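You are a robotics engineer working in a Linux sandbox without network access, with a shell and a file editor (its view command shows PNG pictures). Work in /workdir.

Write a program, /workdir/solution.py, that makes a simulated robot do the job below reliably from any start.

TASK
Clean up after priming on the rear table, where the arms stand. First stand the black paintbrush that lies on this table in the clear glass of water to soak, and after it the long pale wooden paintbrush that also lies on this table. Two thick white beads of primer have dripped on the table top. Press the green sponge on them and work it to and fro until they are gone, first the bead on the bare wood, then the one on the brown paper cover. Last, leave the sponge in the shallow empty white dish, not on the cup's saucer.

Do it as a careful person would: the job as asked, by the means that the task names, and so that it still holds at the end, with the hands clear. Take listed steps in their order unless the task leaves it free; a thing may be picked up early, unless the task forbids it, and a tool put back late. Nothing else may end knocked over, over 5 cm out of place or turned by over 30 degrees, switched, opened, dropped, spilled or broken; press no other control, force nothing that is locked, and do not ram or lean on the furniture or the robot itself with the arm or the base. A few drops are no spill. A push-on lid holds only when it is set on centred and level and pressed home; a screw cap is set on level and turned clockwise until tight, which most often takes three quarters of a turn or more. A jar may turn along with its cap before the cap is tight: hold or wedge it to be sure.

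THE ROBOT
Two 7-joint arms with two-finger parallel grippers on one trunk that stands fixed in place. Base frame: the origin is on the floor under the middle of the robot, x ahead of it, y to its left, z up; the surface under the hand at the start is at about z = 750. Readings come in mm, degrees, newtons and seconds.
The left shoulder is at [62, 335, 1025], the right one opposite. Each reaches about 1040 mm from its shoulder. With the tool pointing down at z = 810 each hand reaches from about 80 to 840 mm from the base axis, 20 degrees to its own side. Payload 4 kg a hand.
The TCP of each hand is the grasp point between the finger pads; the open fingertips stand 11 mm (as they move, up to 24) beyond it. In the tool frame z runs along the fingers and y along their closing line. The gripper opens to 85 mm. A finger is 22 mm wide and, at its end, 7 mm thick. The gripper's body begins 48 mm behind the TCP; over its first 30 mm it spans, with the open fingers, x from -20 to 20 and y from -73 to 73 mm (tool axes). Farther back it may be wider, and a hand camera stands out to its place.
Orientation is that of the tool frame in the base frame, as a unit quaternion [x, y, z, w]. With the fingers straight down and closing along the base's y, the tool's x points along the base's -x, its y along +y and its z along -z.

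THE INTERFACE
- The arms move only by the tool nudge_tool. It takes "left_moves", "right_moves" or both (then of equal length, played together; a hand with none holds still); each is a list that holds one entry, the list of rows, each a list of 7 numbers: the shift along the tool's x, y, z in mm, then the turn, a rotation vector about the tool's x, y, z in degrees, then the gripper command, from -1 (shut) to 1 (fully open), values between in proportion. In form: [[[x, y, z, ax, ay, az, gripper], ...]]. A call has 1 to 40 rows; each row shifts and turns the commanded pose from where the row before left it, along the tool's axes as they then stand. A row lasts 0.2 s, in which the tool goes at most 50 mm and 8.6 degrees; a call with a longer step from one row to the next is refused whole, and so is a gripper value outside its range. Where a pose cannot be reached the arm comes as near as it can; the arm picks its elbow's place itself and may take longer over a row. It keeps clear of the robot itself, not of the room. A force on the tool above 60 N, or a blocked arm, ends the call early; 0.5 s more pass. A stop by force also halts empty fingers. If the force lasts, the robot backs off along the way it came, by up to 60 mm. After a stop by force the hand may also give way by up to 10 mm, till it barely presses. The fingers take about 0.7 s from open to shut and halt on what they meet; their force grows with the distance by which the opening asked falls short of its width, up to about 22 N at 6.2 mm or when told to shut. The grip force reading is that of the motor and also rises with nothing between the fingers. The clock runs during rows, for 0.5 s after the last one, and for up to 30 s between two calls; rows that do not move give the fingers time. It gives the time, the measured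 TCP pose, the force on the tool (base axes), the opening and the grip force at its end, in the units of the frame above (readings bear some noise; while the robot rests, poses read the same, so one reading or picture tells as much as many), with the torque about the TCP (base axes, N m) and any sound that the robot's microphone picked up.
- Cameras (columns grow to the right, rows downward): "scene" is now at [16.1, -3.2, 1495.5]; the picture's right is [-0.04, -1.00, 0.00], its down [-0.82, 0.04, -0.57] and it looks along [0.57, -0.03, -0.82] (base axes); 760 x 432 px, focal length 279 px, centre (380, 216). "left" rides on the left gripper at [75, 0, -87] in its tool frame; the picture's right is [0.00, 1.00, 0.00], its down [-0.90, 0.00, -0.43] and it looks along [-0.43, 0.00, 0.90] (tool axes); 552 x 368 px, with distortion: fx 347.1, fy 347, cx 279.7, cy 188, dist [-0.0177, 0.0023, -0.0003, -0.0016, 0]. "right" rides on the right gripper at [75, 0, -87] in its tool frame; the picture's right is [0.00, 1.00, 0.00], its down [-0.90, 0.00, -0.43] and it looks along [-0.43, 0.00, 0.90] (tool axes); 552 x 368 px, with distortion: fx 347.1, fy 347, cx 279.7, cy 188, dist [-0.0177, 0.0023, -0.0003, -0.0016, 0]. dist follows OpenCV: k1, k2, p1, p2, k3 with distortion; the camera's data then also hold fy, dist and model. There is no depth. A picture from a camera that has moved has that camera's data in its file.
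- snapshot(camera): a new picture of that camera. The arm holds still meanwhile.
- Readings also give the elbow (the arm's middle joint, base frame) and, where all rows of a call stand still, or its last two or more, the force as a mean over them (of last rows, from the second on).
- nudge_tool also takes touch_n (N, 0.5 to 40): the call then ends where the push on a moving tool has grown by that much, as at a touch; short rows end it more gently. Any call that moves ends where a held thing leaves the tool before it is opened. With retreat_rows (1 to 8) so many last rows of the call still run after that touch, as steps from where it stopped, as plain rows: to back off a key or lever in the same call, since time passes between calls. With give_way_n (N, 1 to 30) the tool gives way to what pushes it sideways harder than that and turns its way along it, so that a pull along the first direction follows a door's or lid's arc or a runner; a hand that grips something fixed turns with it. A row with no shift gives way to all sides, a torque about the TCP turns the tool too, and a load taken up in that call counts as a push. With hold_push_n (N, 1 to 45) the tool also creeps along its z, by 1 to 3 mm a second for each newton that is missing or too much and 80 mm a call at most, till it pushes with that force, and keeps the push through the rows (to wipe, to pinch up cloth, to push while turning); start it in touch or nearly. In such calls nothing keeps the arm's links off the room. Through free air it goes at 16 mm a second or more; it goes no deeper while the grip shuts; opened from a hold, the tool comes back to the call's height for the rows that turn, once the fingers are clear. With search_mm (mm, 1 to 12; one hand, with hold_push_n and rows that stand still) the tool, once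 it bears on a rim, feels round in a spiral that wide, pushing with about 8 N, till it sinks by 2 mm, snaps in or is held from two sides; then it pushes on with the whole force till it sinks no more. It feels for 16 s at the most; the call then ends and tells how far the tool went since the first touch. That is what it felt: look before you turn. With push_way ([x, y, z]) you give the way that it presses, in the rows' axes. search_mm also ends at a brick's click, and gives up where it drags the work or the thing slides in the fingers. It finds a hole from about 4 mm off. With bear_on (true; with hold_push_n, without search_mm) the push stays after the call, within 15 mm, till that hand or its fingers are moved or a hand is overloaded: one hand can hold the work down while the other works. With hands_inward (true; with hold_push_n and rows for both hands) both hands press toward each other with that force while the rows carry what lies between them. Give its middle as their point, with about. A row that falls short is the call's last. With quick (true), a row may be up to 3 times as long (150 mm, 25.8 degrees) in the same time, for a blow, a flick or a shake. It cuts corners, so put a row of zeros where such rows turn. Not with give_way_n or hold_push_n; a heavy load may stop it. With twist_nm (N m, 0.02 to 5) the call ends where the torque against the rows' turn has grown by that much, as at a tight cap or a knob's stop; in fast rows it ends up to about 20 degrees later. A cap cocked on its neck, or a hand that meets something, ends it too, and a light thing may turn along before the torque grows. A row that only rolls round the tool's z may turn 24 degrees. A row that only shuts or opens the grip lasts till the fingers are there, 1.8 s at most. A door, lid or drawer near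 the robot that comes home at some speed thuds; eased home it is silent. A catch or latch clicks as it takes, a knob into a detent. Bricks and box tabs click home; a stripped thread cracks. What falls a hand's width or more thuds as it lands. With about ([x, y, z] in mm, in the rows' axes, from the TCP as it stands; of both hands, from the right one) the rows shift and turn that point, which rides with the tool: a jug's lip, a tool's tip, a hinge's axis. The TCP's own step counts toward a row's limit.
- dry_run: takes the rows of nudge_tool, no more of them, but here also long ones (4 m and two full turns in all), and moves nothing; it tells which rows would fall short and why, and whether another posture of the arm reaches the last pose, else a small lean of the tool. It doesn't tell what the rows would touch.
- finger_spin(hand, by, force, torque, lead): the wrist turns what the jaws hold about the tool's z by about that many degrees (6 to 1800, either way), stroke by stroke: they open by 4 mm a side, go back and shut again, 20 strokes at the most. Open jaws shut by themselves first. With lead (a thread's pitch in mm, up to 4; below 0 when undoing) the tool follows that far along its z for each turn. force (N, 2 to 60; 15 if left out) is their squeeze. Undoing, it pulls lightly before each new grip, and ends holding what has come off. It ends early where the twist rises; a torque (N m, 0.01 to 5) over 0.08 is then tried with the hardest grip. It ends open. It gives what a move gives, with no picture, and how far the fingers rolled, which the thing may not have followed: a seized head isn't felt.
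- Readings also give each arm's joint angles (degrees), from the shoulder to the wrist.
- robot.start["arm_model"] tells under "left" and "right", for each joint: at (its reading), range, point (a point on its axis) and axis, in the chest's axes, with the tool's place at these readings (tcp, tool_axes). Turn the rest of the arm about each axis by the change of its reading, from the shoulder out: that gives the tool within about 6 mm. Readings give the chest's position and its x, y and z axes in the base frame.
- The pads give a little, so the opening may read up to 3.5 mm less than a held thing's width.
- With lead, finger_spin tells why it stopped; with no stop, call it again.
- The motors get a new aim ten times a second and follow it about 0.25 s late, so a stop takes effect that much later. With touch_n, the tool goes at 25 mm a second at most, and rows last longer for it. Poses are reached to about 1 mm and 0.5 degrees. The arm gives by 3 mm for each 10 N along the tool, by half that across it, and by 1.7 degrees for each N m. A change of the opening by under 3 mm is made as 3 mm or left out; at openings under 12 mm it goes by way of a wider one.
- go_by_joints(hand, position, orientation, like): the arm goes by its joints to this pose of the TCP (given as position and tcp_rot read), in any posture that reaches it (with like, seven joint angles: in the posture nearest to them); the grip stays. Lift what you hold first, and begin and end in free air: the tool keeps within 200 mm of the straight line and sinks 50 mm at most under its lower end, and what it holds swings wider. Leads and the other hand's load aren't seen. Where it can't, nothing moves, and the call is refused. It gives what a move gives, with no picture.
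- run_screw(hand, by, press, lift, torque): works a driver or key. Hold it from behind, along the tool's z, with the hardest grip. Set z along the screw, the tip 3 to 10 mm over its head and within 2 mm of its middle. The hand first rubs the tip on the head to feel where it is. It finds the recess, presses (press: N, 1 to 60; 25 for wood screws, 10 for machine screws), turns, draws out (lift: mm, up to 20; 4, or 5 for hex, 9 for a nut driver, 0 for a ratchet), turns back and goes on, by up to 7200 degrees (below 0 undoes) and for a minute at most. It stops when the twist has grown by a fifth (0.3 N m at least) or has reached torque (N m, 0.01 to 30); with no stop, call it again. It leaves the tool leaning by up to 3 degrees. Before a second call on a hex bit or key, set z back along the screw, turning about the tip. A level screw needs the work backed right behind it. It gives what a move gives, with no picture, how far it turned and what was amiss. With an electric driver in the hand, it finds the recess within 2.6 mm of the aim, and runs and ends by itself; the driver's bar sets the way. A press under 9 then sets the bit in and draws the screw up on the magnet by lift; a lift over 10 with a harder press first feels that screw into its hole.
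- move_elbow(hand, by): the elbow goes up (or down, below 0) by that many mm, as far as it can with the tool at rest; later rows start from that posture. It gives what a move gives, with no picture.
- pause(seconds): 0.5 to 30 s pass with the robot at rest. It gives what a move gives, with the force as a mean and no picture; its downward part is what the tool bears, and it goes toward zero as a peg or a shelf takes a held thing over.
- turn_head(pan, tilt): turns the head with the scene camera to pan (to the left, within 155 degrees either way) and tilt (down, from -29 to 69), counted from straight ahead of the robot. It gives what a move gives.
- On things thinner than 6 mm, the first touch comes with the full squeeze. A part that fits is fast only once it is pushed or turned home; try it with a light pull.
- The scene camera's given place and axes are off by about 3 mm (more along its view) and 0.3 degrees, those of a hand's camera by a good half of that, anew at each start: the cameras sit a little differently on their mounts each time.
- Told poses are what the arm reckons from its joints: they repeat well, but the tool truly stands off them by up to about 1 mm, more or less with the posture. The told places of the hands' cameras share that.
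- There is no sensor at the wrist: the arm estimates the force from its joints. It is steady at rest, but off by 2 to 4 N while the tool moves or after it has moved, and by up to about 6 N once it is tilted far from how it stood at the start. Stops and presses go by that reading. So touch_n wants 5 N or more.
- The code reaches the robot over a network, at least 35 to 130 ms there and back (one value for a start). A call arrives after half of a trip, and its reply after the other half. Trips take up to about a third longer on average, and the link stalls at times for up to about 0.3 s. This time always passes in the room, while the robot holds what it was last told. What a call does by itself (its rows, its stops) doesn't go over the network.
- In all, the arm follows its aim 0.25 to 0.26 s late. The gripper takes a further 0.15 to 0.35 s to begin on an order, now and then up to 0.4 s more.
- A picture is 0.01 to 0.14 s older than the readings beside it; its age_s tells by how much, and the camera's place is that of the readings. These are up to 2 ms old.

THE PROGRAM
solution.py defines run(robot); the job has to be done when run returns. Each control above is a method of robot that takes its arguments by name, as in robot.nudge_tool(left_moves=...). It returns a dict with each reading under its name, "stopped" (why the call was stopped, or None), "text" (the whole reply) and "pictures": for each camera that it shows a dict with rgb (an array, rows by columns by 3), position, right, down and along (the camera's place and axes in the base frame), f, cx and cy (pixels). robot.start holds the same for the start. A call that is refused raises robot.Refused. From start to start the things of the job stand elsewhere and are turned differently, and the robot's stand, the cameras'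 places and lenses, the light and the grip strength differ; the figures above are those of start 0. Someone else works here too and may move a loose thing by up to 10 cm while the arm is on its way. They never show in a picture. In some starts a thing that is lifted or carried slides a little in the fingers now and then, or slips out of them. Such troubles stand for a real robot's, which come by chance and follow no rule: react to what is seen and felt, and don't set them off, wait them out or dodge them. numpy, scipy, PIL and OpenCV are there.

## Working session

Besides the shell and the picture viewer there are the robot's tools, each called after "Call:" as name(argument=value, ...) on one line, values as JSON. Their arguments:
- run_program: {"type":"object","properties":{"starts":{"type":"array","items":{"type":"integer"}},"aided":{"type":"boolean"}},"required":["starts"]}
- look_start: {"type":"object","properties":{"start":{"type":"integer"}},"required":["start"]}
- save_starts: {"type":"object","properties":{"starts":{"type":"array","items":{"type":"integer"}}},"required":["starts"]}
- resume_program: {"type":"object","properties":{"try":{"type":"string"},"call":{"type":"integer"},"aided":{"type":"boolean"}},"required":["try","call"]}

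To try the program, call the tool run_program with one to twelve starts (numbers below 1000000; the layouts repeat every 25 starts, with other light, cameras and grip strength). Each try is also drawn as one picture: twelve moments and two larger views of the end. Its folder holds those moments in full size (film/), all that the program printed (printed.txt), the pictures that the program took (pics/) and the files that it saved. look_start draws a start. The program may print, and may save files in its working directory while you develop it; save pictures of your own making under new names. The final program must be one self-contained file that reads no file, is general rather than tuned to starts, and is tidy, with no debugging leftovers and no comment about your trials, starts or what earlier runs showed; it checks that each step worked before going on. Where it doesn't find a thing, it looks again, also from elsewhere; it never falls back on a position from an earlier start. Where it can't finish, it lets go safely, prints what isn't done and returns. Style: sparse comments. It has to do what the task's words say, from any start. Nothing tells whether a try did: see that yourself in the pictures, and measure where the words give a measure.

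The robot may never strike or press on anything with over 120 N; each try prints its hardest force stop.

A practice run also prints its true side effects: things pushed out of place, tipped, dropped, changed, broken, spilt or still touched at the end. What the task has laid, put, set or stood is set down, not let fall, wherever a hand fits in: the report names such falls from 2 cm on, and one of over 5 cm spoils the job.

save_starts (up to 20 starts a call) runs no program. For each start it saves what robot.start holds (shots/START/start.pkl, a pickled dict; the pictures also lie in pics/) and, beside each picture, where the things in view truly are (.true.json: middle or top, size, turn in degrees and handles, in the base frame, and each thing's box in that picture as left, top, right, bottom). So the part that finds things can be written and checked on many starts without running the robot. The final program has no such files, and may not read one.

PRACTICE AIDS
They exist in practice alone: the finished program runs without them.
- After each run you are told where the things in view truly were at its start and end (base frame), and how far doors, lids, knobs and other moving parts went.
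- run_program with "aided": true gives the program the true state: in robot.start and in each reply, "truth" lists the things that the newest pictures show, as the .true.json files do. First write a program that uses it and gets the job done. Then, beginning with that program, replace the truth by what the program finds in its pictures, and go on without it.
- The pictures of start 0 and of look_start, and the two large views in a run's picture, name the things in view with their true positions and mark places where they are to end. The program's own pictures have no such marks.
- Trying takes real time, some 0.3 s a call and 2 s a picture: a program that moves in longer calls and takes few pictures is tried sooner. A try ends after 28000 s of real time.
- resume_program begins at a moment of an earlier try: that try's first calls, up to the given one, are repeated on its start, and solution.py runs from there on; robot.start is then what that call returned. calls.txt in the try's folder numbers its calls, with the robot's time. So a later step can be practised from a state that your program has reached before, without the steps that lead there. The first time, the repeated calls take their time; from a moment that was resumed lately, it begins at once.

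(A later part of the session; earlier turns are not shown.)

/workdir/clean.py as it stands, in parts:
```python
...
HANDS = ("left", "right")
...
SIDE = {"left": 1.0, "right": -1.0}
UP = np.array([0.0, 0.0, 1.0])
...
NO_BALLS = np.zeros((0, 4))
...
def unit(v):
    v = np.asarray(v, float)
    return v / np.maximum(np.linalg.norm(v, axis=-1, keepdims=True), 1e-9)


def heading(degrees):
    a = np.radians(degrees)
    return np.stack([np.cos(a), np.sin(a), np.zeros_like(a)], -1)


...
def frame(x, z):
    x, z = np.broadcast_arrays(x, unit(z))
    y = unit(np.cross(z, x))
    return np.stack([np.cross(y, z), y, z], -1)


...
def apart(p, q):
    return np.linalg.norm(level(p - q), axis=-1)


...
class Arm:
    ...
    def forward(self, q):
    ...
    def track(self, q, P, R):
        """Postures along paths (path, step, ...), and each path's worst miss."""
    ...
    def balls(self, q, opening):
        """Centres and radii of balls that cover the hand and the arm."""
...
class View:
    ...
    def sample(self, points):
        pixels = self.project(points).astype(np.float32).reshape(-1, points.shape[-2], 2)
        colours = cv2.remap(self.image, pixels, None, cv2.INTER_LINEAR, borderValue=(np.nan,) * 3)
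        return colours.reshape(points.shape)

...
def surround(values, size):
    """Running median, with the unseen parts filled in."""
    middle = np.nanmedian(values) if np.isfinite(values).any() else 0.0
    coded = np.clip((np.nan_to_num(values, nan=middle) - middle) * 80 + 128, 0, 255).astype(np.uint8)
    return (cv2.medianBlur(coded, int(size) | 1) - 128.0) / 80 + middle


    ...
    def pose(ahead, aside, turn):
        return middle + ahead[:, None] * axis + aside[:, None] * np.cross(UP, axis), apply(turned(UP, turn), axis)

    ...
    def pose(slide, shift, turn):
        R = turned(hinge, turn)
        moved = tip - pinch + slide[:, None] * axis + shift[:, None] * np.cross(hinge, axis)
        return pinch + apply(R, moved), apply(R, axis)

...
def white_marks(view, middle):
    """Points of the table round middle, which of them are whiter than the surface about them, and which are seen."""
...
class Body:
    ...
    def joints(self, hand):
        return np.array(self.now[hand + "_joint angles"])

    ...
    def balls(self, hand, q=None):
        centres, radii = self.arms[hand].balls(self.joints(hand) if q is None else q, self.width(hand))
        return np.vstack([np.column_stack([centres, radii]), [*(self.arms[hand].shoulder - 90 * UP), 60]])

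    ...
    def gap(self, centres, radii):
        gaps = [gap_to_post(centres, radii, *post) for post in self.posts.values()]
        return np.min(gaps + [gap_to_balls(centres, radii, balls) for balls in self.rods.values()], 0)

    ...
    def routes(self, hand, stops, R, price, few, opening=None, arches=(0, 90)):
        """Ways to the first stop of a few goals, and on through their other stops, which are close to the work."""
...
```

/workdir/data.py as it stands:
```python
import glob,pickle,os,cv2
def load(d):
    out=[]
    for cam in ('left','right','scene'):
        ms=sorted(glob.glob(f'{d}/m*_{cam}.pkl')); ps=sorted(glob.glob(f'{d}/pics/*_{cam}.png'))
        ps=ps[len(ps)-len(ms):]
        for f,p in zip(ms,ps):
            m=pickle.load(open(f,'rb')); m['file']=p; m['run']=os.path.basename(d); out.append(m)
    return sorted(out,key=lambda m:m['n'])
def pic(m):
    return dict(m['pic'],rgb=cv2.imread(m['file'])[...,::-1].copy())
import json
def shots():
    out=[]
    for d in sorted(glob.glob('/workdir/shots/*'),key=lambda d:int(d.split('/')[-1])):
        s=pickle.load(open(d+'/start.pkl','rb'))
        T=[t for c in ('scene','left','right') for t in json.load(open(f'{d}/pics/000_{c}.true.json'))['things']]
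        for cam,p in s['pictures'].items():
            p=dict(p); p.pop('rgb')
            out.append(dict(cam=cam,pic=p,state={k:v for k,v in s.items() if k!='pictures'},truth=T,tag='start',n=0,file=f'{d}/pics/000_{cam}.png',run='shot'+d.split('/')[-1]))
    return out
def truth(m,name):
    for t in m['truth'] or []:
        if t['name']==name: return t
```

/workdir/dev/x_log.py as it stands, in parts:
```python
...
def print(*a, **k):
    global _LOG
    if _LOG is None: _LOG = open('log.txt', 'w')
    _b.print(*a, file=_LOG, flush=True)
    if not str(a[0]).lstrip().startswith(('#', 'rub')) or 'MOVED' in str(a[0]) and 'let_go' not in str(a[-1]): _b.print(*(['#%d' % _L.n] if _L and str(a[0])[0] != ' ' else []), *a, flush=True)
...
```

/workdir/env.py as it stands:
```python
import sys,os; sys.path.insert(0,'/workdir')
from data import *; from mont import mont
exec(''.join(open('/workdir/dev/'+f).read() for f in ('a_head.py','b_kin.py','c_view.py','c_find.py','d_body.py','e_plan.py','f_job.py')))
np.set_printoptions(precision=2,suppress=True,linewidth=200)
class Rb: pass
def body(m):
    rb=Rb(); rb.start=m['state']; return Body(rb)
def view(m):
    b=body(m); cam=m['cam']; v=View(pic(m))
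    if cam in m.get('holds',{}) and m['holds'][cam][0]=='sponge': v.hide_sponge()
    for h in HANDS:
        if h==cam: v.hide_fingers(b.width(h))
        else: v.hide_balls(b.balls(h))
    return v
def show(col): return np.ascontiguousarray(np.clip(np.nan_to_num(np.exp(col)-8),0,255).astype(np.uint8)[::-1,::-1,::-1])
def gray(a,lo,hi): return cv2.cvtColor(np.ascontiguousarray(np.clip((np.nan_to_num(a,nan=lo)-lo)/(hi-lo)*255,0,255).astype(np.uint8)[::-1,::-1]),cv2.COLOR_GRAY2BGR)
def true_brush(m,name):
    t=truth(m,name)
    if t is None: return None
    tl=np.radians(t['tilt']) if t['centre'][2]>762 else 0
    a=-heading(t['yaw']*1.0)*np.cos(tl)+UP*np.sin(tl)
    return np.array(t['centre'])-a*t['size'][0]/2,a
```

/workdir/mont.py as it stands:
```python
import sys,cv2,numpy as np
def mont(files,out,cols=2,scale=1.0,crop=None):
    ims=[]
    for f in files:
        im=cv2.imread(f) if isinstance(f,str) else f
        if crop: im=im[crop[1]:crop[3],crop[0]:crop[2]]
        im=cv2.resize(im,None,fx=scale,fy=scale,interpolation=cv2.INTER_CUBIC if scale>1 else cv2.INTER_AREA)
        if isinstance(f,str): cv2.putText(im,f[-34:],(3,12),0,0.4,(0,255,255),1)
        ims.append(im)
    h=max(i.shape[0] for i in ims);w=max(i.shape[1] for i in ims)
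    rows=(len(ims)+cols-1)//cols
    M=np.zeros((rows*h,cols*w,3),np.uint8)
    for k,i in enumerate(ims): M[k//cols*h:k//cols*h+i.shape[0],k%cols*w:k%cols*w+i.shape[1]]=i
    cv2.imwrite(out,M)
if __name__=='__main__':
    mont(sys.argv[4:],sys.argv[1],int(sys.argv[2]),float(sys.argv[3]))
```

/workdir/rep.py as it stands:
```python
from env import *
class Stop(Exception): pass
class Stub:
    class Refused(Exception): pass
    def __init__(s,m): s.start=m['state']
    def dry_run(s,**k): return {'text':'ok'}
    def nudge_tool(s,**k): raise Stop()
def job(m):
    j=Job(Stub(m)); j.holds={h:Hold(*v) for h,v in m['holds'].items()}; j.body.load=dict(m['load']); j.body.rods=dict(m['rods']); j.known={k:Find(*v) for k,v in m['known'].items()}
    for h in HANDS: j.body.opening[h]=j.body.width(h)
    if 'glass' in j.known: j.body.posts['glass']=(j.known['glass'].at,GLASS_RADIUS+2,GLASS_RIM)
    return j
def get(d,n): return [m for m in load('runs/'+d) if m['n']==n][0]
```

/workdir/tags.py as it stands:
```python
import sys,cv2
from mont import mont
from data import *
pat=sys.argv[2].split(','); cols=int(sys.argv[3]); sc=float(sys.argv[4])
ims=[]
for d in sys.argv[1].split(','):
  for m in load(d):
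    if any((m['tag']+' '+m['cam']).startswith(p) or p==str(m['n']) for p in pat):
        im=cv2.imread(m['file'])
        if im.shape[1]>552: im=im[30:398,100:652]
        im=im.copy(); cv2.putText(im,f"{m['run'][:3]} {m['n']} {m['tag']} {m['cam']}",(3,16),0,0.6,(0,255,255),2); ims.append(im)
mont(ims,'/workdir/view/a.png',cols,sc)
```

View /workdir/view/a.png

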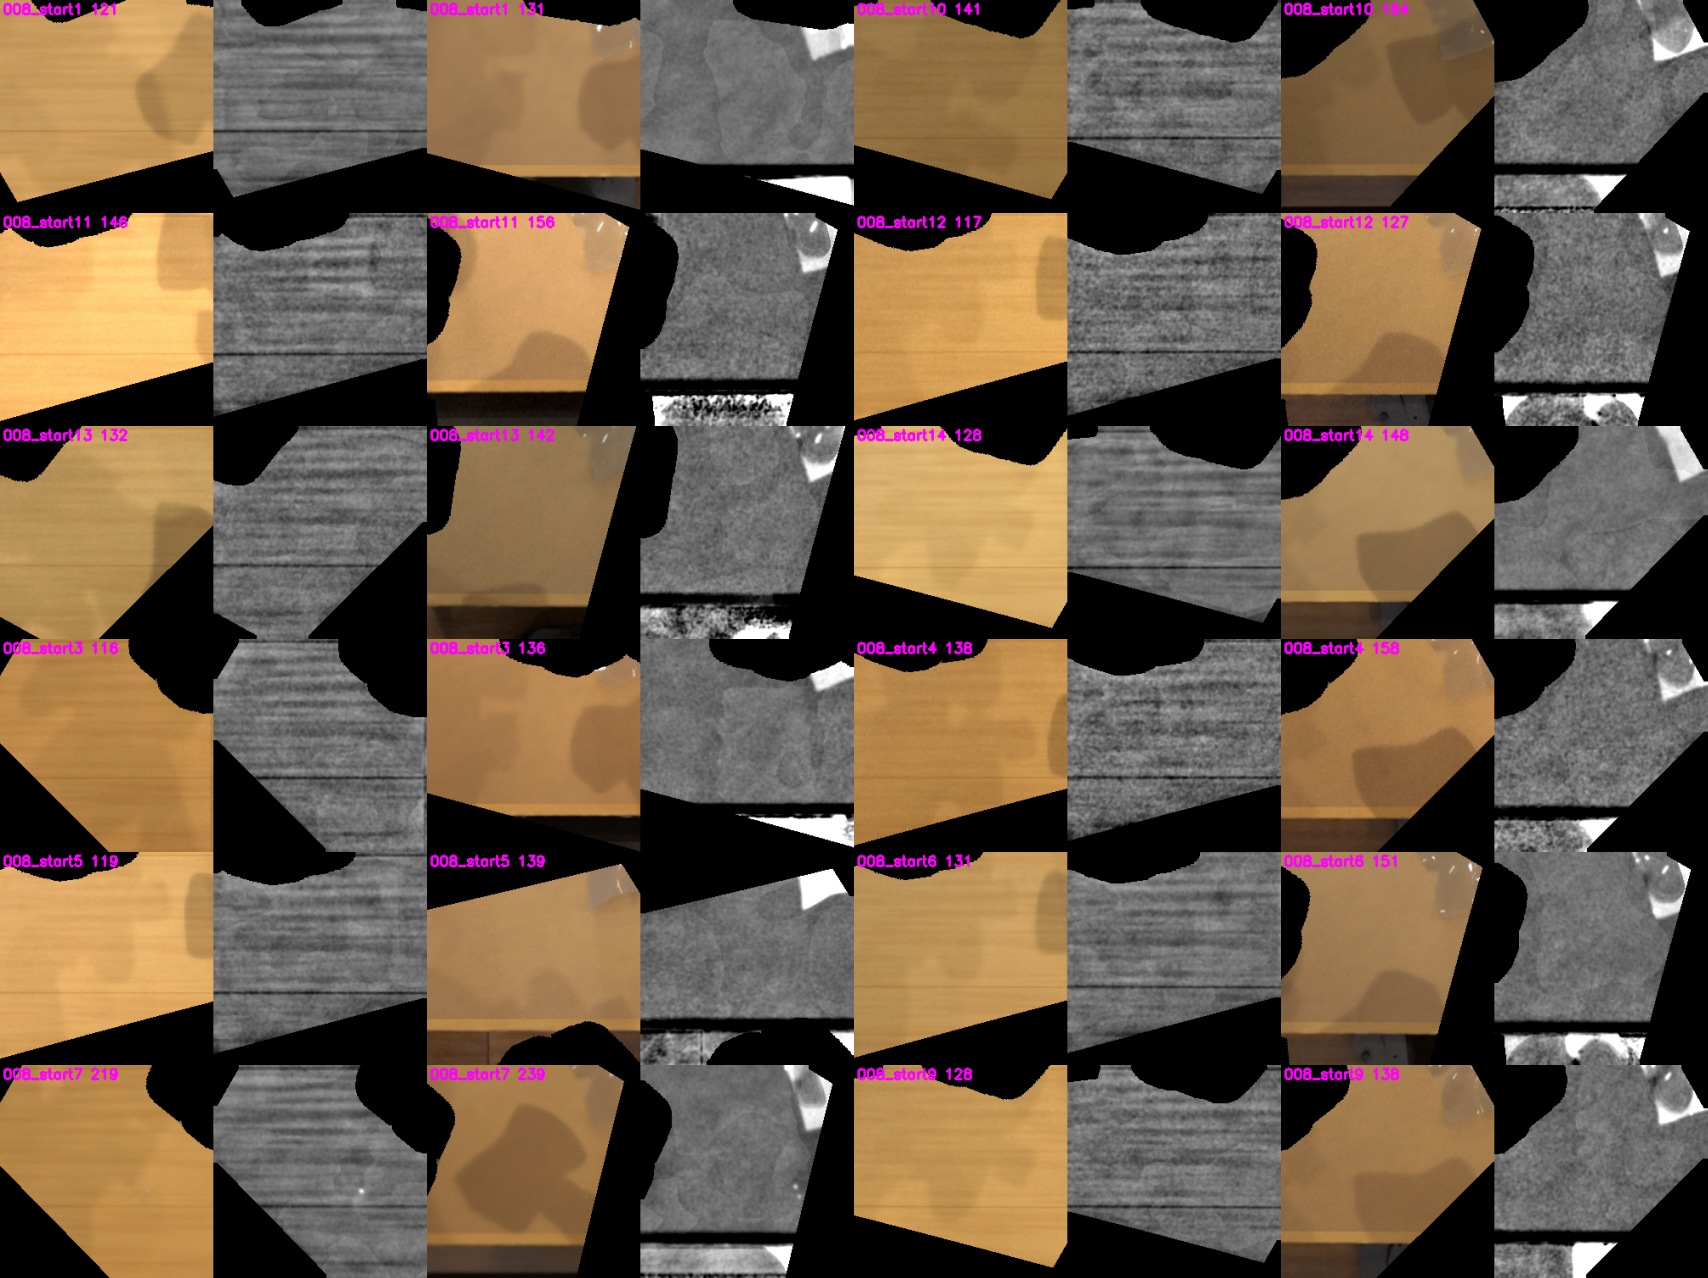

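```bash
cd /workdir && cat > evalm2.py <<'EOF'
from env import *
import glob,warnings; warnings.simplefilter('ignore')
for d in sorted(glob.glob('runs/00[78]*')):
    f=d+'/log.txt' if os.path.exists(d+'/log.txt') else d+'/printed.txt'
    beads=[np.array([float(x) for x in l.split('[')[1].split(']')[0].split()]) for l in open(f) if 'yellowness' in l]
    out=[]
    for m in load(d):
        if not m['tag'].startswith('primer_left'): continue
        v=view(m); mid=max(beads,key=lambda b: unit(b-v.eye)@v.axes[2])
        points,marks,seen=white_marks(v,mid); zone=(apart(points,mid)<66)&(points[...,0]>mid[0]-(48 if mid[1]>0 else 99))&seen
        c=cv2.GaussianBlur(v.sample(points),(0,0),1.0); w=c[...,2]-c[...,1]; b=c[...,2]
        dw=w-surround(w,15); db=b-surround(b,15); sig=1.48*np.median(np.abs(dw[zone]))
        z=np.minimum(dw,db)
        out.append(f"{m['n']}:{(marks&zone).sum()}/{z[zone].max():.3f}/{sig:.3f}")
    print(d[5:],' '.join(out))
EOF
python evalm2.py; sed -n 90,100p runs/008_start4/calls.txt; sed -n 174,182p runs/008_start10/calls.txt; python - <<'EOF'
from rep import *
for d,ns in (('008_start4',range(85,104)),('008_start10',range(170,186))):
  for m in load('runs/'+d):
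    if m['n'] in ns:
        b=body(m); print(d,m['n'],m['tag'],[(b.pose(h)[0].round(),b.joints(h).round()) for h in HANDS])
EOF
```

```text
007_start10 219:0/0.042/0.012 222:0/0.035/0.012 232:0/0.030/0.010 235:0/0.025/0.009
007_start2 106:378/0.216/0.013 109:315/0.211/0.013 119:190/0.187/0.012 129:0/0.041/0.012 139:0/0.043/0.013 171:0/0.041/0.012 174:0/0.042/0.012 184:0/0.041/0.012 187:0/0.036/0.012 197:0/0.037/0.012 200:0/0.040/0.012 210:0/0.036/0.012 213:0/0.036/0.012 246:0/0.044/0.012 249:0/0.056/0.013 259:0/0.038/0.012 269:0/0.045/0.013 279:0/0.043/0.012 311:0/0.040/0.012 321:0/0.041/0.012 331:0/0.044/0.012 341:0/0.042/0.012 372:0/0.038/0.012 375:0/0.034/0.011 385:0/0.024/0.010 388:0/0.022/0.009
007_start4 146:225/0.173/0.013 149:222/0.151/0.014 159:0/0.047/0.013 169:14/0.122/0.011 179:0/0.041/0.011 182:0/0.049/0.011
007_start8 168:285/0.254/0.013 178:28/0.242/0.013 181:25/0.211/0.013 191:0/0.041/0.013 201:8/0.133/0.010 211:0/0.032/0.011
007_start9 
008_start1 111:19/0.152/0.011 121:0/0.033/0.011 131:0/0.019/0.010
008_start10 131:235/0.173/0.012 141:0/0.046/0.012 144:0/0.039/0.012 154:13/0.143/0.010 164:0/0.034/0.010
008_start11 126:80/0.180/0.012 136:16/0.180/0.012 146:0/0.041/0.012 156:0/0.037/0.011
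008_start12 107:131/0.163/0.014 117:0/0.050/0.014 127:0/0.052/0.011
008_start13 112:426/0.216/0.013 122:127/0.187/0.012 132:0/0.041/0.012 142:0/0.030/0.010
008_start14 108:251/0.218/0.011 118:42/0.207/0.011 128:0/0.031/0.010 138:7/0.097/0.010 148:0/0.027/0.010
008_start3 106:243/0.179/0.012 116:0/0.043/0.012 126:20/0.125/0.009 136:0/0.027/0.010
008_start4 128:314/0.140/0.013 138:0/0.046/0.014 148:9/0.138/0.011 158:0/0.043/0.011
008_start5 109:137/0.164/0.011 119:0/0.036/0.011 129:7/0.100/0.009 139:0/0.035/0.009
008_start6 111:346/0.204/0.011 121:20/0.204/0.011 131:0/0.034/0.011 141:14/0.128/0.009 151:0/0.059/0.010
008_start7 219:1/0.111/0.011 229:36/0.141/0.010 239:1/0.090/0.010 242:10/0.110/0.010
008_start9 108:487/0.244/0.012 118:146/0.116/0.012 128:0/0.035/0.011 138:0/0.028/0.010
90 174.7 s nudge_tool
91 174.8 s snapshot
92 176.4 s nudge_tool
93 178.2 s nudge_tool
94 178.3 s dry_run
95 182.0 s nudge_tool
96 184.0 s nudge_tool
97 191.5 s go_by_joints
98 191.8 s dry_run
99 195.9 s nudge_tool
100 195.9 s snapshot
174 366.4 s nudge_tool
175 366.7 s dry_run
176 369.1 s nudge_tool
177 369.2 s snapshot
178 371.1 s nudge_tool
179 377.4 s go_by_joints
180 377.7 s dry_run
181 380.9 s nudge_tool
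182 381.0 s snapshot
008_start4 89 watch:pale stand:pale [(array([ 624.,  418., 1230.]), array([-23.,  35.,  10.,  34., -42., 107., -13.])), (array([ 662.,  224., 1020.]), array([  73.,   73.,   32.,   39.,   58.,   65., -129.]))]
008_start4 91 stand:pale soak:pale [(array([ 624.,  418., 1230.]), array([-23.,  35.,  10.,  34., -42., 107., -13.])), (array([663., 243., 911.]), array([  71.,   86.,   32.,   26.,   56.,   69., -132.]))]
008_start4 100 confirm:glass standing [(array([ 613.,  300., 1200.]), array([ 10.,  24.,   6.,  49.,   4.,  92., -65.])), (array([ 270., -660., 1159.]), array([-54.,  11.,   5.,  74.,  -1.,  96.,  -1.]))]
008_start4 103 standing soak:pale [(array([ 588.,  152., 1154.]), array([ 46.,  35.,  12.,  53.,  36.,  96., -93.])), (array([ 270., -660., 1159.]), array([-54.,  11.,   5.,  74.,  -1.,  96.,  -1.]))]
008_start10 170 put_away [(array([ 270.,  661., 1160.]), array([-22.,  13.,  48.,  74., -10.,  97.,   8.])), (array([ 498., -373.,  895.]), array([-153.,  -35., -141.,   97.,   -7.,   56.,   87.]))]
008_start10 177 put_away [(array([ 270.,  661., 1159.]), array([-22.,  13.,  48.,  74., -10.,  97.,   8.])), (array([ 458., -360.,  959.]), array([-138.,  -15., -121.,  117.,  -21.,   41.,   59.]))]
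008_start10 182 confirm:glass standing [(array([ 664.,  405., 1188.]), array([ 13.,  30.,  36.,  48., -13.,  86., -47.])), (array([ 270., -660., 1160.]), array([-56.,  11.,   2.,  74.,  -0.,  96.,  -2.]))]
008_start10 185 standing finish [(array([ 698.,  281., 1160.]), array([ 32.,  44.,  36.,  35.,  10.,  93., -30.])), (array([ 270., -660., 1160.]), array([-56.,  11.,   2.,  74.,  -0.,  96.,  -2.]))]
```

```bash
cd /workdir && python - <<'EOF'
from rep import *
def setq(b,h,q):
    p,R,_,_=b.arms[h].forward(q); b.now=dict(b.now); b.now[h+'_position']=p; b.now[h+'_tcp_rot']=Rotation.from_matrix(R).as_quat(); b.now[h+'_joint angles']=q
for d,n,back in (('008_start4',91,65),('008_start10',177,0)):
    m=get(d,n); j=job(m); b=j.body; h='right'
    b.load[h]=NO_BALLS
    setq(b,'left',np.array([-22.,  13.,  48.,  74., -10.,  97.,   8.]))
    p,R=b.pose(h)
    if back:
        L=m['load'][h]; b.rods['pale brush']=np.column_stack([p+L[:,:3]@R.T,L[:,3]])
        Q,_=b.arms[h].track(b.joints(h),(p-back*R[:,2]*np.linspace(0,1,3)[:,None])[None],np.tile(R,(1,3,1,1))); setq(b,h,Q[0,-1])
    print(b.pose(h))
    spot = np.array([270, 660 * SIDE[h], 1160]); RR = frame(heading(SIDE[h] * np.arange(-30, 151, 30)), -UP)
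    for ar in ((0,90),(170,250)):
        r=b.routes(h,np.tile(spot,(7,1)),RR,np.zeros(7),np.arange(7),85,ar)
        Q,miss=b.arms[h].track(b.joints(h),r.P,r.R)
        print(r.cost,miss.round())
        i=np.argmin(miss); print(Q[i,::2].round())
        c,rad=b.arms[h].balls(Q[i],85); print(b.gap(c,rad).round())
EOF
```

```text
(array([599.8 , 258.38, 918.01]), array([[ 0.  , -0.26,  0.97],
       [-0.43, -0.87, -0.23],
       [ 0.9 , -0.41, -0.11]]))
[6.55 7.22  inf  inf 6.46 6.93  inf  inf  inf 6.77  inf  inf  inf  inf  inf  inf  inf  inf  inf  inf  inf  inf  inf  inf  inf  inf  inf  inf] [  0.   0. 245. 247.   0.   0. 328. 329.   0.   0. 345. 348.   0.   0. 365. 374.   0.   0. 370. 370.  17.   0. 326. 331.  44.   0. 228. 231.]
[[  81.   70.   27.   59.   62.   64. -149.]
 [  82.   49.   24.   91.   68.   54. -163.]
 [  79.   29.   23.  111.   69.   48. -167.]
 [  73.    8.   22.  123.   62.   45. -157.]
 [  67.  -12.   27.  126.   46.   50. -133.]
 [  65.  -29.   38.  120.   38.   66. -111.]
 [  63.  -37.   50.  107.   35.   85.  -95.]
 [  66.  -38.   67.   87.   36.  101.  -80.]]
[  1.  -2.  -6.   9.  48.  90. 127. 165. 207. 221. 221. 221. 221. 221. 221. 220.]
[7.58  inf  inf  inf  inf  inf  inf  inf  inf  inf  inf  inf  inf  inf  inf  inf  inf  inf  inf  inf  inf  inf  inf  inf  inf  inf  inf  inf] [  0.   7. 248. 249.   0.   2. 329. 328.   0.   0. 345. 339.   0.   0. 373. 365.   0.   0. 366. 359.   0.   0. 334. 336.   0.   0. 232. 234.]
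[[  81.   65.   27.   59.   62.   65. -147.]
 [  82.   39.   24.   85.   63.   60. -158.]
 [  80.   16.   22.   97.   57.   62. -159.]
 [  77.   -3.   23.  100.   48.   69. -154.]
 [  74.  -18.   26.   98.   40.   80. -150.]
 [  71.  -28.   34.   92.   35.   92. -146.]
 [  67.  -33.   46.   85.   33.  103. -140.]
 [  68.  -34.   67.   76.   35.  109. -132.]]
[  1.  -5.   7.  46.  77. 105. 134. 168. 207. 220. 220. 220. 220. 220. 220. 220.]
(array([ 457.5, -360.3,  959.1]), array([[ 0.83,  0.49,  0.27],
       [ 0.52, -0.85, -0.05],
       [ 0.2 ,  0.18, -0.96]]))
[inf inf inf inf inf inf inf inf inf inf inf inf inf inf inf inf inf inf inf inf inf inf inf inf inf inf inf inf] [131. 131. 297. 292. 130. 131. 301. 300. 130. 131. 304. 300. 130. 130. 307. 305. 130. 130. 316. 319. 129. 130. 332. 334. 343. 343. 129. 130.]
[[-138.  -13. -118.  116.  -19.   45.   49.]
 [-139.   -9. -114.  113.  -15.   52.   30.]
 [-142.   -7. -110.  109.  -12.   59.   11.]
 [-146.   -7. -106.  105.  -12.   66.   -5.]
 [-153.   -9. -104.   99.  -13.   74.  -19.]
 [-162.  -13. -101.   93.  -16.   82.  -31.]
 [-172.  -18.  -98.   85.  -21.   91.  -42.]
 [-172.  -24.  -93.   78.  -26.  100.  -54.]]
[163. 168. 173. 177. 181. 184. 186. 188. 191. 197. 205. 210. 212. 212. 212. 212.]
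[inf inf inf inf inf inf inf inf inf inf inf inf inf inf inf inf inf inf inf inf inf inf inf inf inf inf inf inf] [132. 159. 294. 332. 132. 160. 300. 362. 132. 160. 309. 396. 132. 161. 320. 419. 131. 162. 329. 418. 131. 162. 339. 389. 343. 352. 131. 163.]
[[-130.   -8. -113.  109.  -11.   54.   41.]
 [-127.   -1. -109.   96.   -2.   71.   16.]
 [-131.   -1. -105.   84.   -3.   85.    0.]
 [-142.   -6. -100.   74.  -11.   97.   -8.]
 [-159.  -12. -100.   67.  -17.  106.  -18.]
 [-172.  -16.  -99.   62.  -22.  111.  -29.]
 [-172.  -21.  -94.   62.  -26.  113.  -40.]
 [-172.  -24.  -91.   67.  -27.  110.  -53.]]
[169. 186. 200. 205. 200. 190. 184. 189. 200. 209. 212. 212. 212. 212. 212. 212.]
```

```bash
cd /workdir && for d in runs/008*; do echo $d; grep "confirm dish\|put_away\] (\|confirm sponge\|sponge_hand\] (.*750\. \]" $d/log.txt | sed 's/guess ([^)]*)//; s/None//; s/\[750.0, 766.0\]//' | cut -c1-150; grep "white_marks" $d/log.txt | tail -1 | cut -c40-; done | head -64; python tags.py runs/008_start7,runs/008_start13,runs/008_start4 "260,263,84,87,100,103" 4 0.7
```

```text
runs/008_start1
#93 t=180 confirm sponge  -> (0.62 [ 595.1 -164.9  750. ] -143/0) true [598.0, -169.0, 766.0]  782.0
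#96 t=184 strongest [sponge_hand] (0.60 [ 595.2 -173.8  750. ] -137/0) true [598.0, -169.0, 766.0]  782.0 true [367.0, -401.0, 758.0] 162.0 
#134 t=278 confirm dish  -> (0.80 [ 370.2 -404.6  765. ] -180/0) true [367.0, -401.0, 758.0] 162.0 
#137 t=280 strongest [put_away] (0.56 [ 369.5 -403.4  765. ] -180/0) true [371.0, -404.0, 866.0]  886.0 true [367.0, -401.0, 758.0] 162.0 
#144 t=290 strongest [put_away] (0.58 [ 374.1 -409.   761. ] -96/0) true [370.0, -404.0, 779.0]  797.0 true [367.0, -401.0, 758.0] 162.0 
#144 t=290 strongest [put_away] (0.54 [ 370.1 -401.3  765. ] -180/0) true [370.0, -404.0, 779.0]  797.0 true [367.0, -401.0, 758.0] 162.0 
 sponge in tool [ 2.3 -0.2 31.4] w 38.8 g 4.9
runs/008_start10
#113 t=227 confirm sponge  -> (0.65 [394.2 -75.9 750. ] 165/0) true [396.0, -77.0, 766.0]  782.0
#116 t=230 strongest [sponge_hand] (0.65 [393.6 -76.5 750. ] -16/0) true [396.0, -77.0, 766.0]  782.0 true [498.0, -379.0, 758.0] 9.0 
#167 t=352 confirm dish  -> (0.79 [ 496.5 -379.2  765. ] -180/0) true [498.0, -379.0, 758.0] 9.0 
#170 t=358 strongest [put_away] (0.52 [ 497.7 -379.1  765. ] -180/0) true [498.0, -377.0, 866.0]  885.0 true [498.0, -379.0, 758.0] 9.0 
#177 t=369 strongest [put_away] (0.68 [ 497.8 -376.   761. ] -105/0) true [498.0, -375.0, 777.0]  797.0 true [498.0, -379.0, 758.0] 9.0 
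#177 t=369 strongest [put_away] (0.47 [ 498.3 -378.3  765. ] -180/0) true [498.0, -375.0, 777.0]  797.0 true [498.0, -379.0, 758.0] 9.0 
 sponge in tool [ 4.3 -0.1 28.3] w 39.6 g 4.6
runs/008_start11
#108 t=212 confirm sponge  -> (0.63 [ 276.1 -326.6  750. ] -36/0) true [275.0, -328.0, 766.0]  782.0
#111 t=214 strongest [sponge_hand] (0.67 [ 277.  -324.7  750. ] -36/0) true [275.0, -328.0, 766.0]  782.0 true [306.0, -575.0, 758.0] 42.0 
#159 t=337 confirm dish  -> (0.78 [ 309.6 -574.5  765. ] -180/0) true [306.0, -575.0, 758.0] 42.0 
#162 t=340 strongest [put_away] (0.47 [ 309.2 -576.   765. ] -180/0) true [311.0, -575.0, 868.0]  886.0 true [306.0, -575.0, 758.0] 42.0 
#169 t=350 strongest [put_away] (0.69 [ 313.4 -576.1  761. ] -66/0) true [310.0, -578.0, 778.0]  800.0 true [306.0, -575.0, 758.0] 42.0 
#169 t=350 strongest [put_away] (0.47 [ 311.1 -577.7  765. ] -180/0) true [310.0, -578.0, 778.0]  800.0 true [306.0, -575.0, 758.0] 42.0 
 sponge in tool [ 2.2  0.5 25.7] w 39.0 g 6.0
runs/008_start12
#89 t=180 confirm sponge  -> (0.62 [538.9 -97.5 750. ] -33/0) true [541.0, -100.0, 766.0]  782.0
#92 t=183 strongest [sponge_hand] (0.72 [537.3 -97.1 750. ] 152/0) true [541.0, -100.0, 766.0]  782.0 true [385.0, -431.0, 758.0] 150.0 
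#130 t=275 confirm dish  -> (0.80 [ 384.  -428.2  765. ] -180/0) true [385.0, -431.0, 758.0] 150.0 
#133 t=277 strongest [put_away] (0.49 [ 384.7 -427.3  765. ] -180/0) true [384.0, -430.0, 866.0]  885.0 true [385.0, -431.0, 758.0] 150.0 
#140 t=288 strongest [put_away] (0.60 [ 383.  -427.2  761. ] -76/0) true [386.0, -432.0, 779.0]  796.0 true [385.0, -431.0, 758.0] 150.0 
#140 t=288 strongest [put_away] (0.48 [ 384.5 -431.8  765. ] -180/0) true [386.0, -432.0, 779.0]  796.0 true [385.0, -431.0, 758.0] 150.0 
 sponge in tool [ 3.9  0.7 27.8] w 38.8 g 5.6
runs/008_start13
#94 t=184 confirm sponge  -> (0.61 [ 377.2 -185.1  750. ] -134/0) true [376.0, -189.0, 766.0]  782.0
#97 t=189 strongest [sponge_hand] (0.60 [ 373.2 -190.2  750. ] -134/0) true [376.0, -189.0, 766.0]  782.0 true [476.0, -494.0, 758.0] 73.0 
#145 t=313 confirm dish  -> (0.78 [ 476.8 -494.9  765. ] -180/0) true [476.0, -494.0, 758.0] 73.0 
#148 t=316 strongest [put_away] (0.54 [ 475.8 -493.8  765. ] -180/0) true [479.0, -499.0, 866.0]  885.0 true [476.0, -494.0, 758.0] 73.0 
#155 t=326 strongest [put_away] (0.57 [ 481.8 -502.1  761. ] -56/0) true [480.0, -500.0, 777.0]  797.0 true [476.0, -494.0, 758.0] 73.0 
#155 t=326 strongest [put_away] (0.58 [ 475.7 -493.3  765. ] -180/0) true [480.0, -500.0, 777.0]  797.0 true [476.0, -494.0, 758.0] 73.0 
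 sponge in tool [-4.4  0.  30.7] w 38.9 g 5.1
runs/008_start14
#90 t=176 confirm sponge  -> (0.66 [ 487.7 -179.7  750. ] -96/0) true [487.0, -182.0, 766.0]  782.0
#93 t=178 strongest [sponge_hand] (0.69 [ 486.8 -181.5  750. ] -96/0) true [487.0, -182.0, 766.0]  782.0 true [381.0, -517.0, 758.0] 31.0 
#151 t=323 confirm dish  -> (0.76 [ 382.6 -517.5  765. ] -180/0) true [381.0, -517.0, 758.0] 31.0 
#154 t=325 strongest [put_away] (0.45 [ 379.3 -519.7  765. ] -180/0) true [385.0, -520.0, 866.0]  885.0 true [381.0, -517.0, 758.0] 31.0 
#161 t=335 strongest [put_away] (0.67 [ 385.5 -521.3  761. ] -65/0) true [385.0, -521.0, 778.0]  798.0 true [381.0, -517.0, 758.0] 31.0 
#161 t=335 strongest [put_away] (0.44 [ 381.7 -519.3  765. ] -180/0) true [385.0, -521.0, 778.0]  798.0 true [381.0, -517.0, 758.0] 31.0 
 sponge in tool [ 2.9  0.2 28.3] w 38.9 g 5.6
runs/008_start3
#88 t=174 confirm sponge  -> (0.65 [ 230.2 -237.7  750. ] -132/0) true [231.0, -236.0, 766.0]  782.0
#91 t=178 strongest [sponge_hand] (0.79 [ 229.7 -234.   750. ] -128/0) true [231.0, -236.0, 766.0]  782.0 true [436.0, -609.0, 758.0] 154.0 
#139 t=296 confirm dish  -> (0.80 [ 437.1 -605.8  765. ] -180/0) true [436.0, -609.0, 758.0] 154.0 
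#142 t=298 strongest [put_away] (0.49 [ 434.9 -606.1  765. ] -180/0) true [437.0, -604.0, 867.0]  885.0 true [436.0, -609.0, 758.0] 154.0 
#149 t=308 strongest [put_away] (0.83 [ 435.8 -598.6  761. ] -86/0) true [437.0, -601.0, 776.0]  798.0 true [436.0, -609.0, 758.0] 154.0 
#149 t=308 strongest [put_away] (0.49 [ 435.2 -608.2  765. ] -180/0) true [437.0, -601.0, 776.0]  798.0 true [436.0, -609.0, 758.0] 154.0 
 sponge in tool [ 3.7  0.1 27.3] w 39.2 g 5.5
runs/008_start4
#110 t=211 confirm sponge  -> (0.65 [682.2 -95.3 750. ] -104/0) true [684.0, -96.0, 766.0]  782.0
#113 t=214 strongest [sponge_hand] (0.77 [682.5 -93.6 750. ] -104/0) true [684.0, -96.0, 766.0]  782.0 true [455.0, -511.0, 758.0] 68.0 
#161 t=331 confirm dish  -> (0.77 [ 455.2 -511.   765. ] -180/0) true [455.0, -511.0, 758.0] 68.0 
#164 t=334 strongest [put_away] (0.50 [ 453.1 -511.2  765. ] -180/0) true [456.0, -510.0, 867.0]  887.0 true [455.0, -511.0, 758.0] 68.0 
#171 t=344 strongest [put_away] (0.61 [ 452.  -508.5  761. ] -56/0) true [455.0, -510.0, 779.0]  796.0 true [455.0, -511.0, 758.0] 68.0 
#171 t=344 strongest [put_away] (0.53 [ 454.5 -514.2  765. ] -180/0) true [455.0, -510.0, 779.0]  796.0 true [455.0, -511.0, 758.0] 68.0 
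 sponge in tool [ 0.1 -0.3 30.1] w 38.8 g 5.4
```

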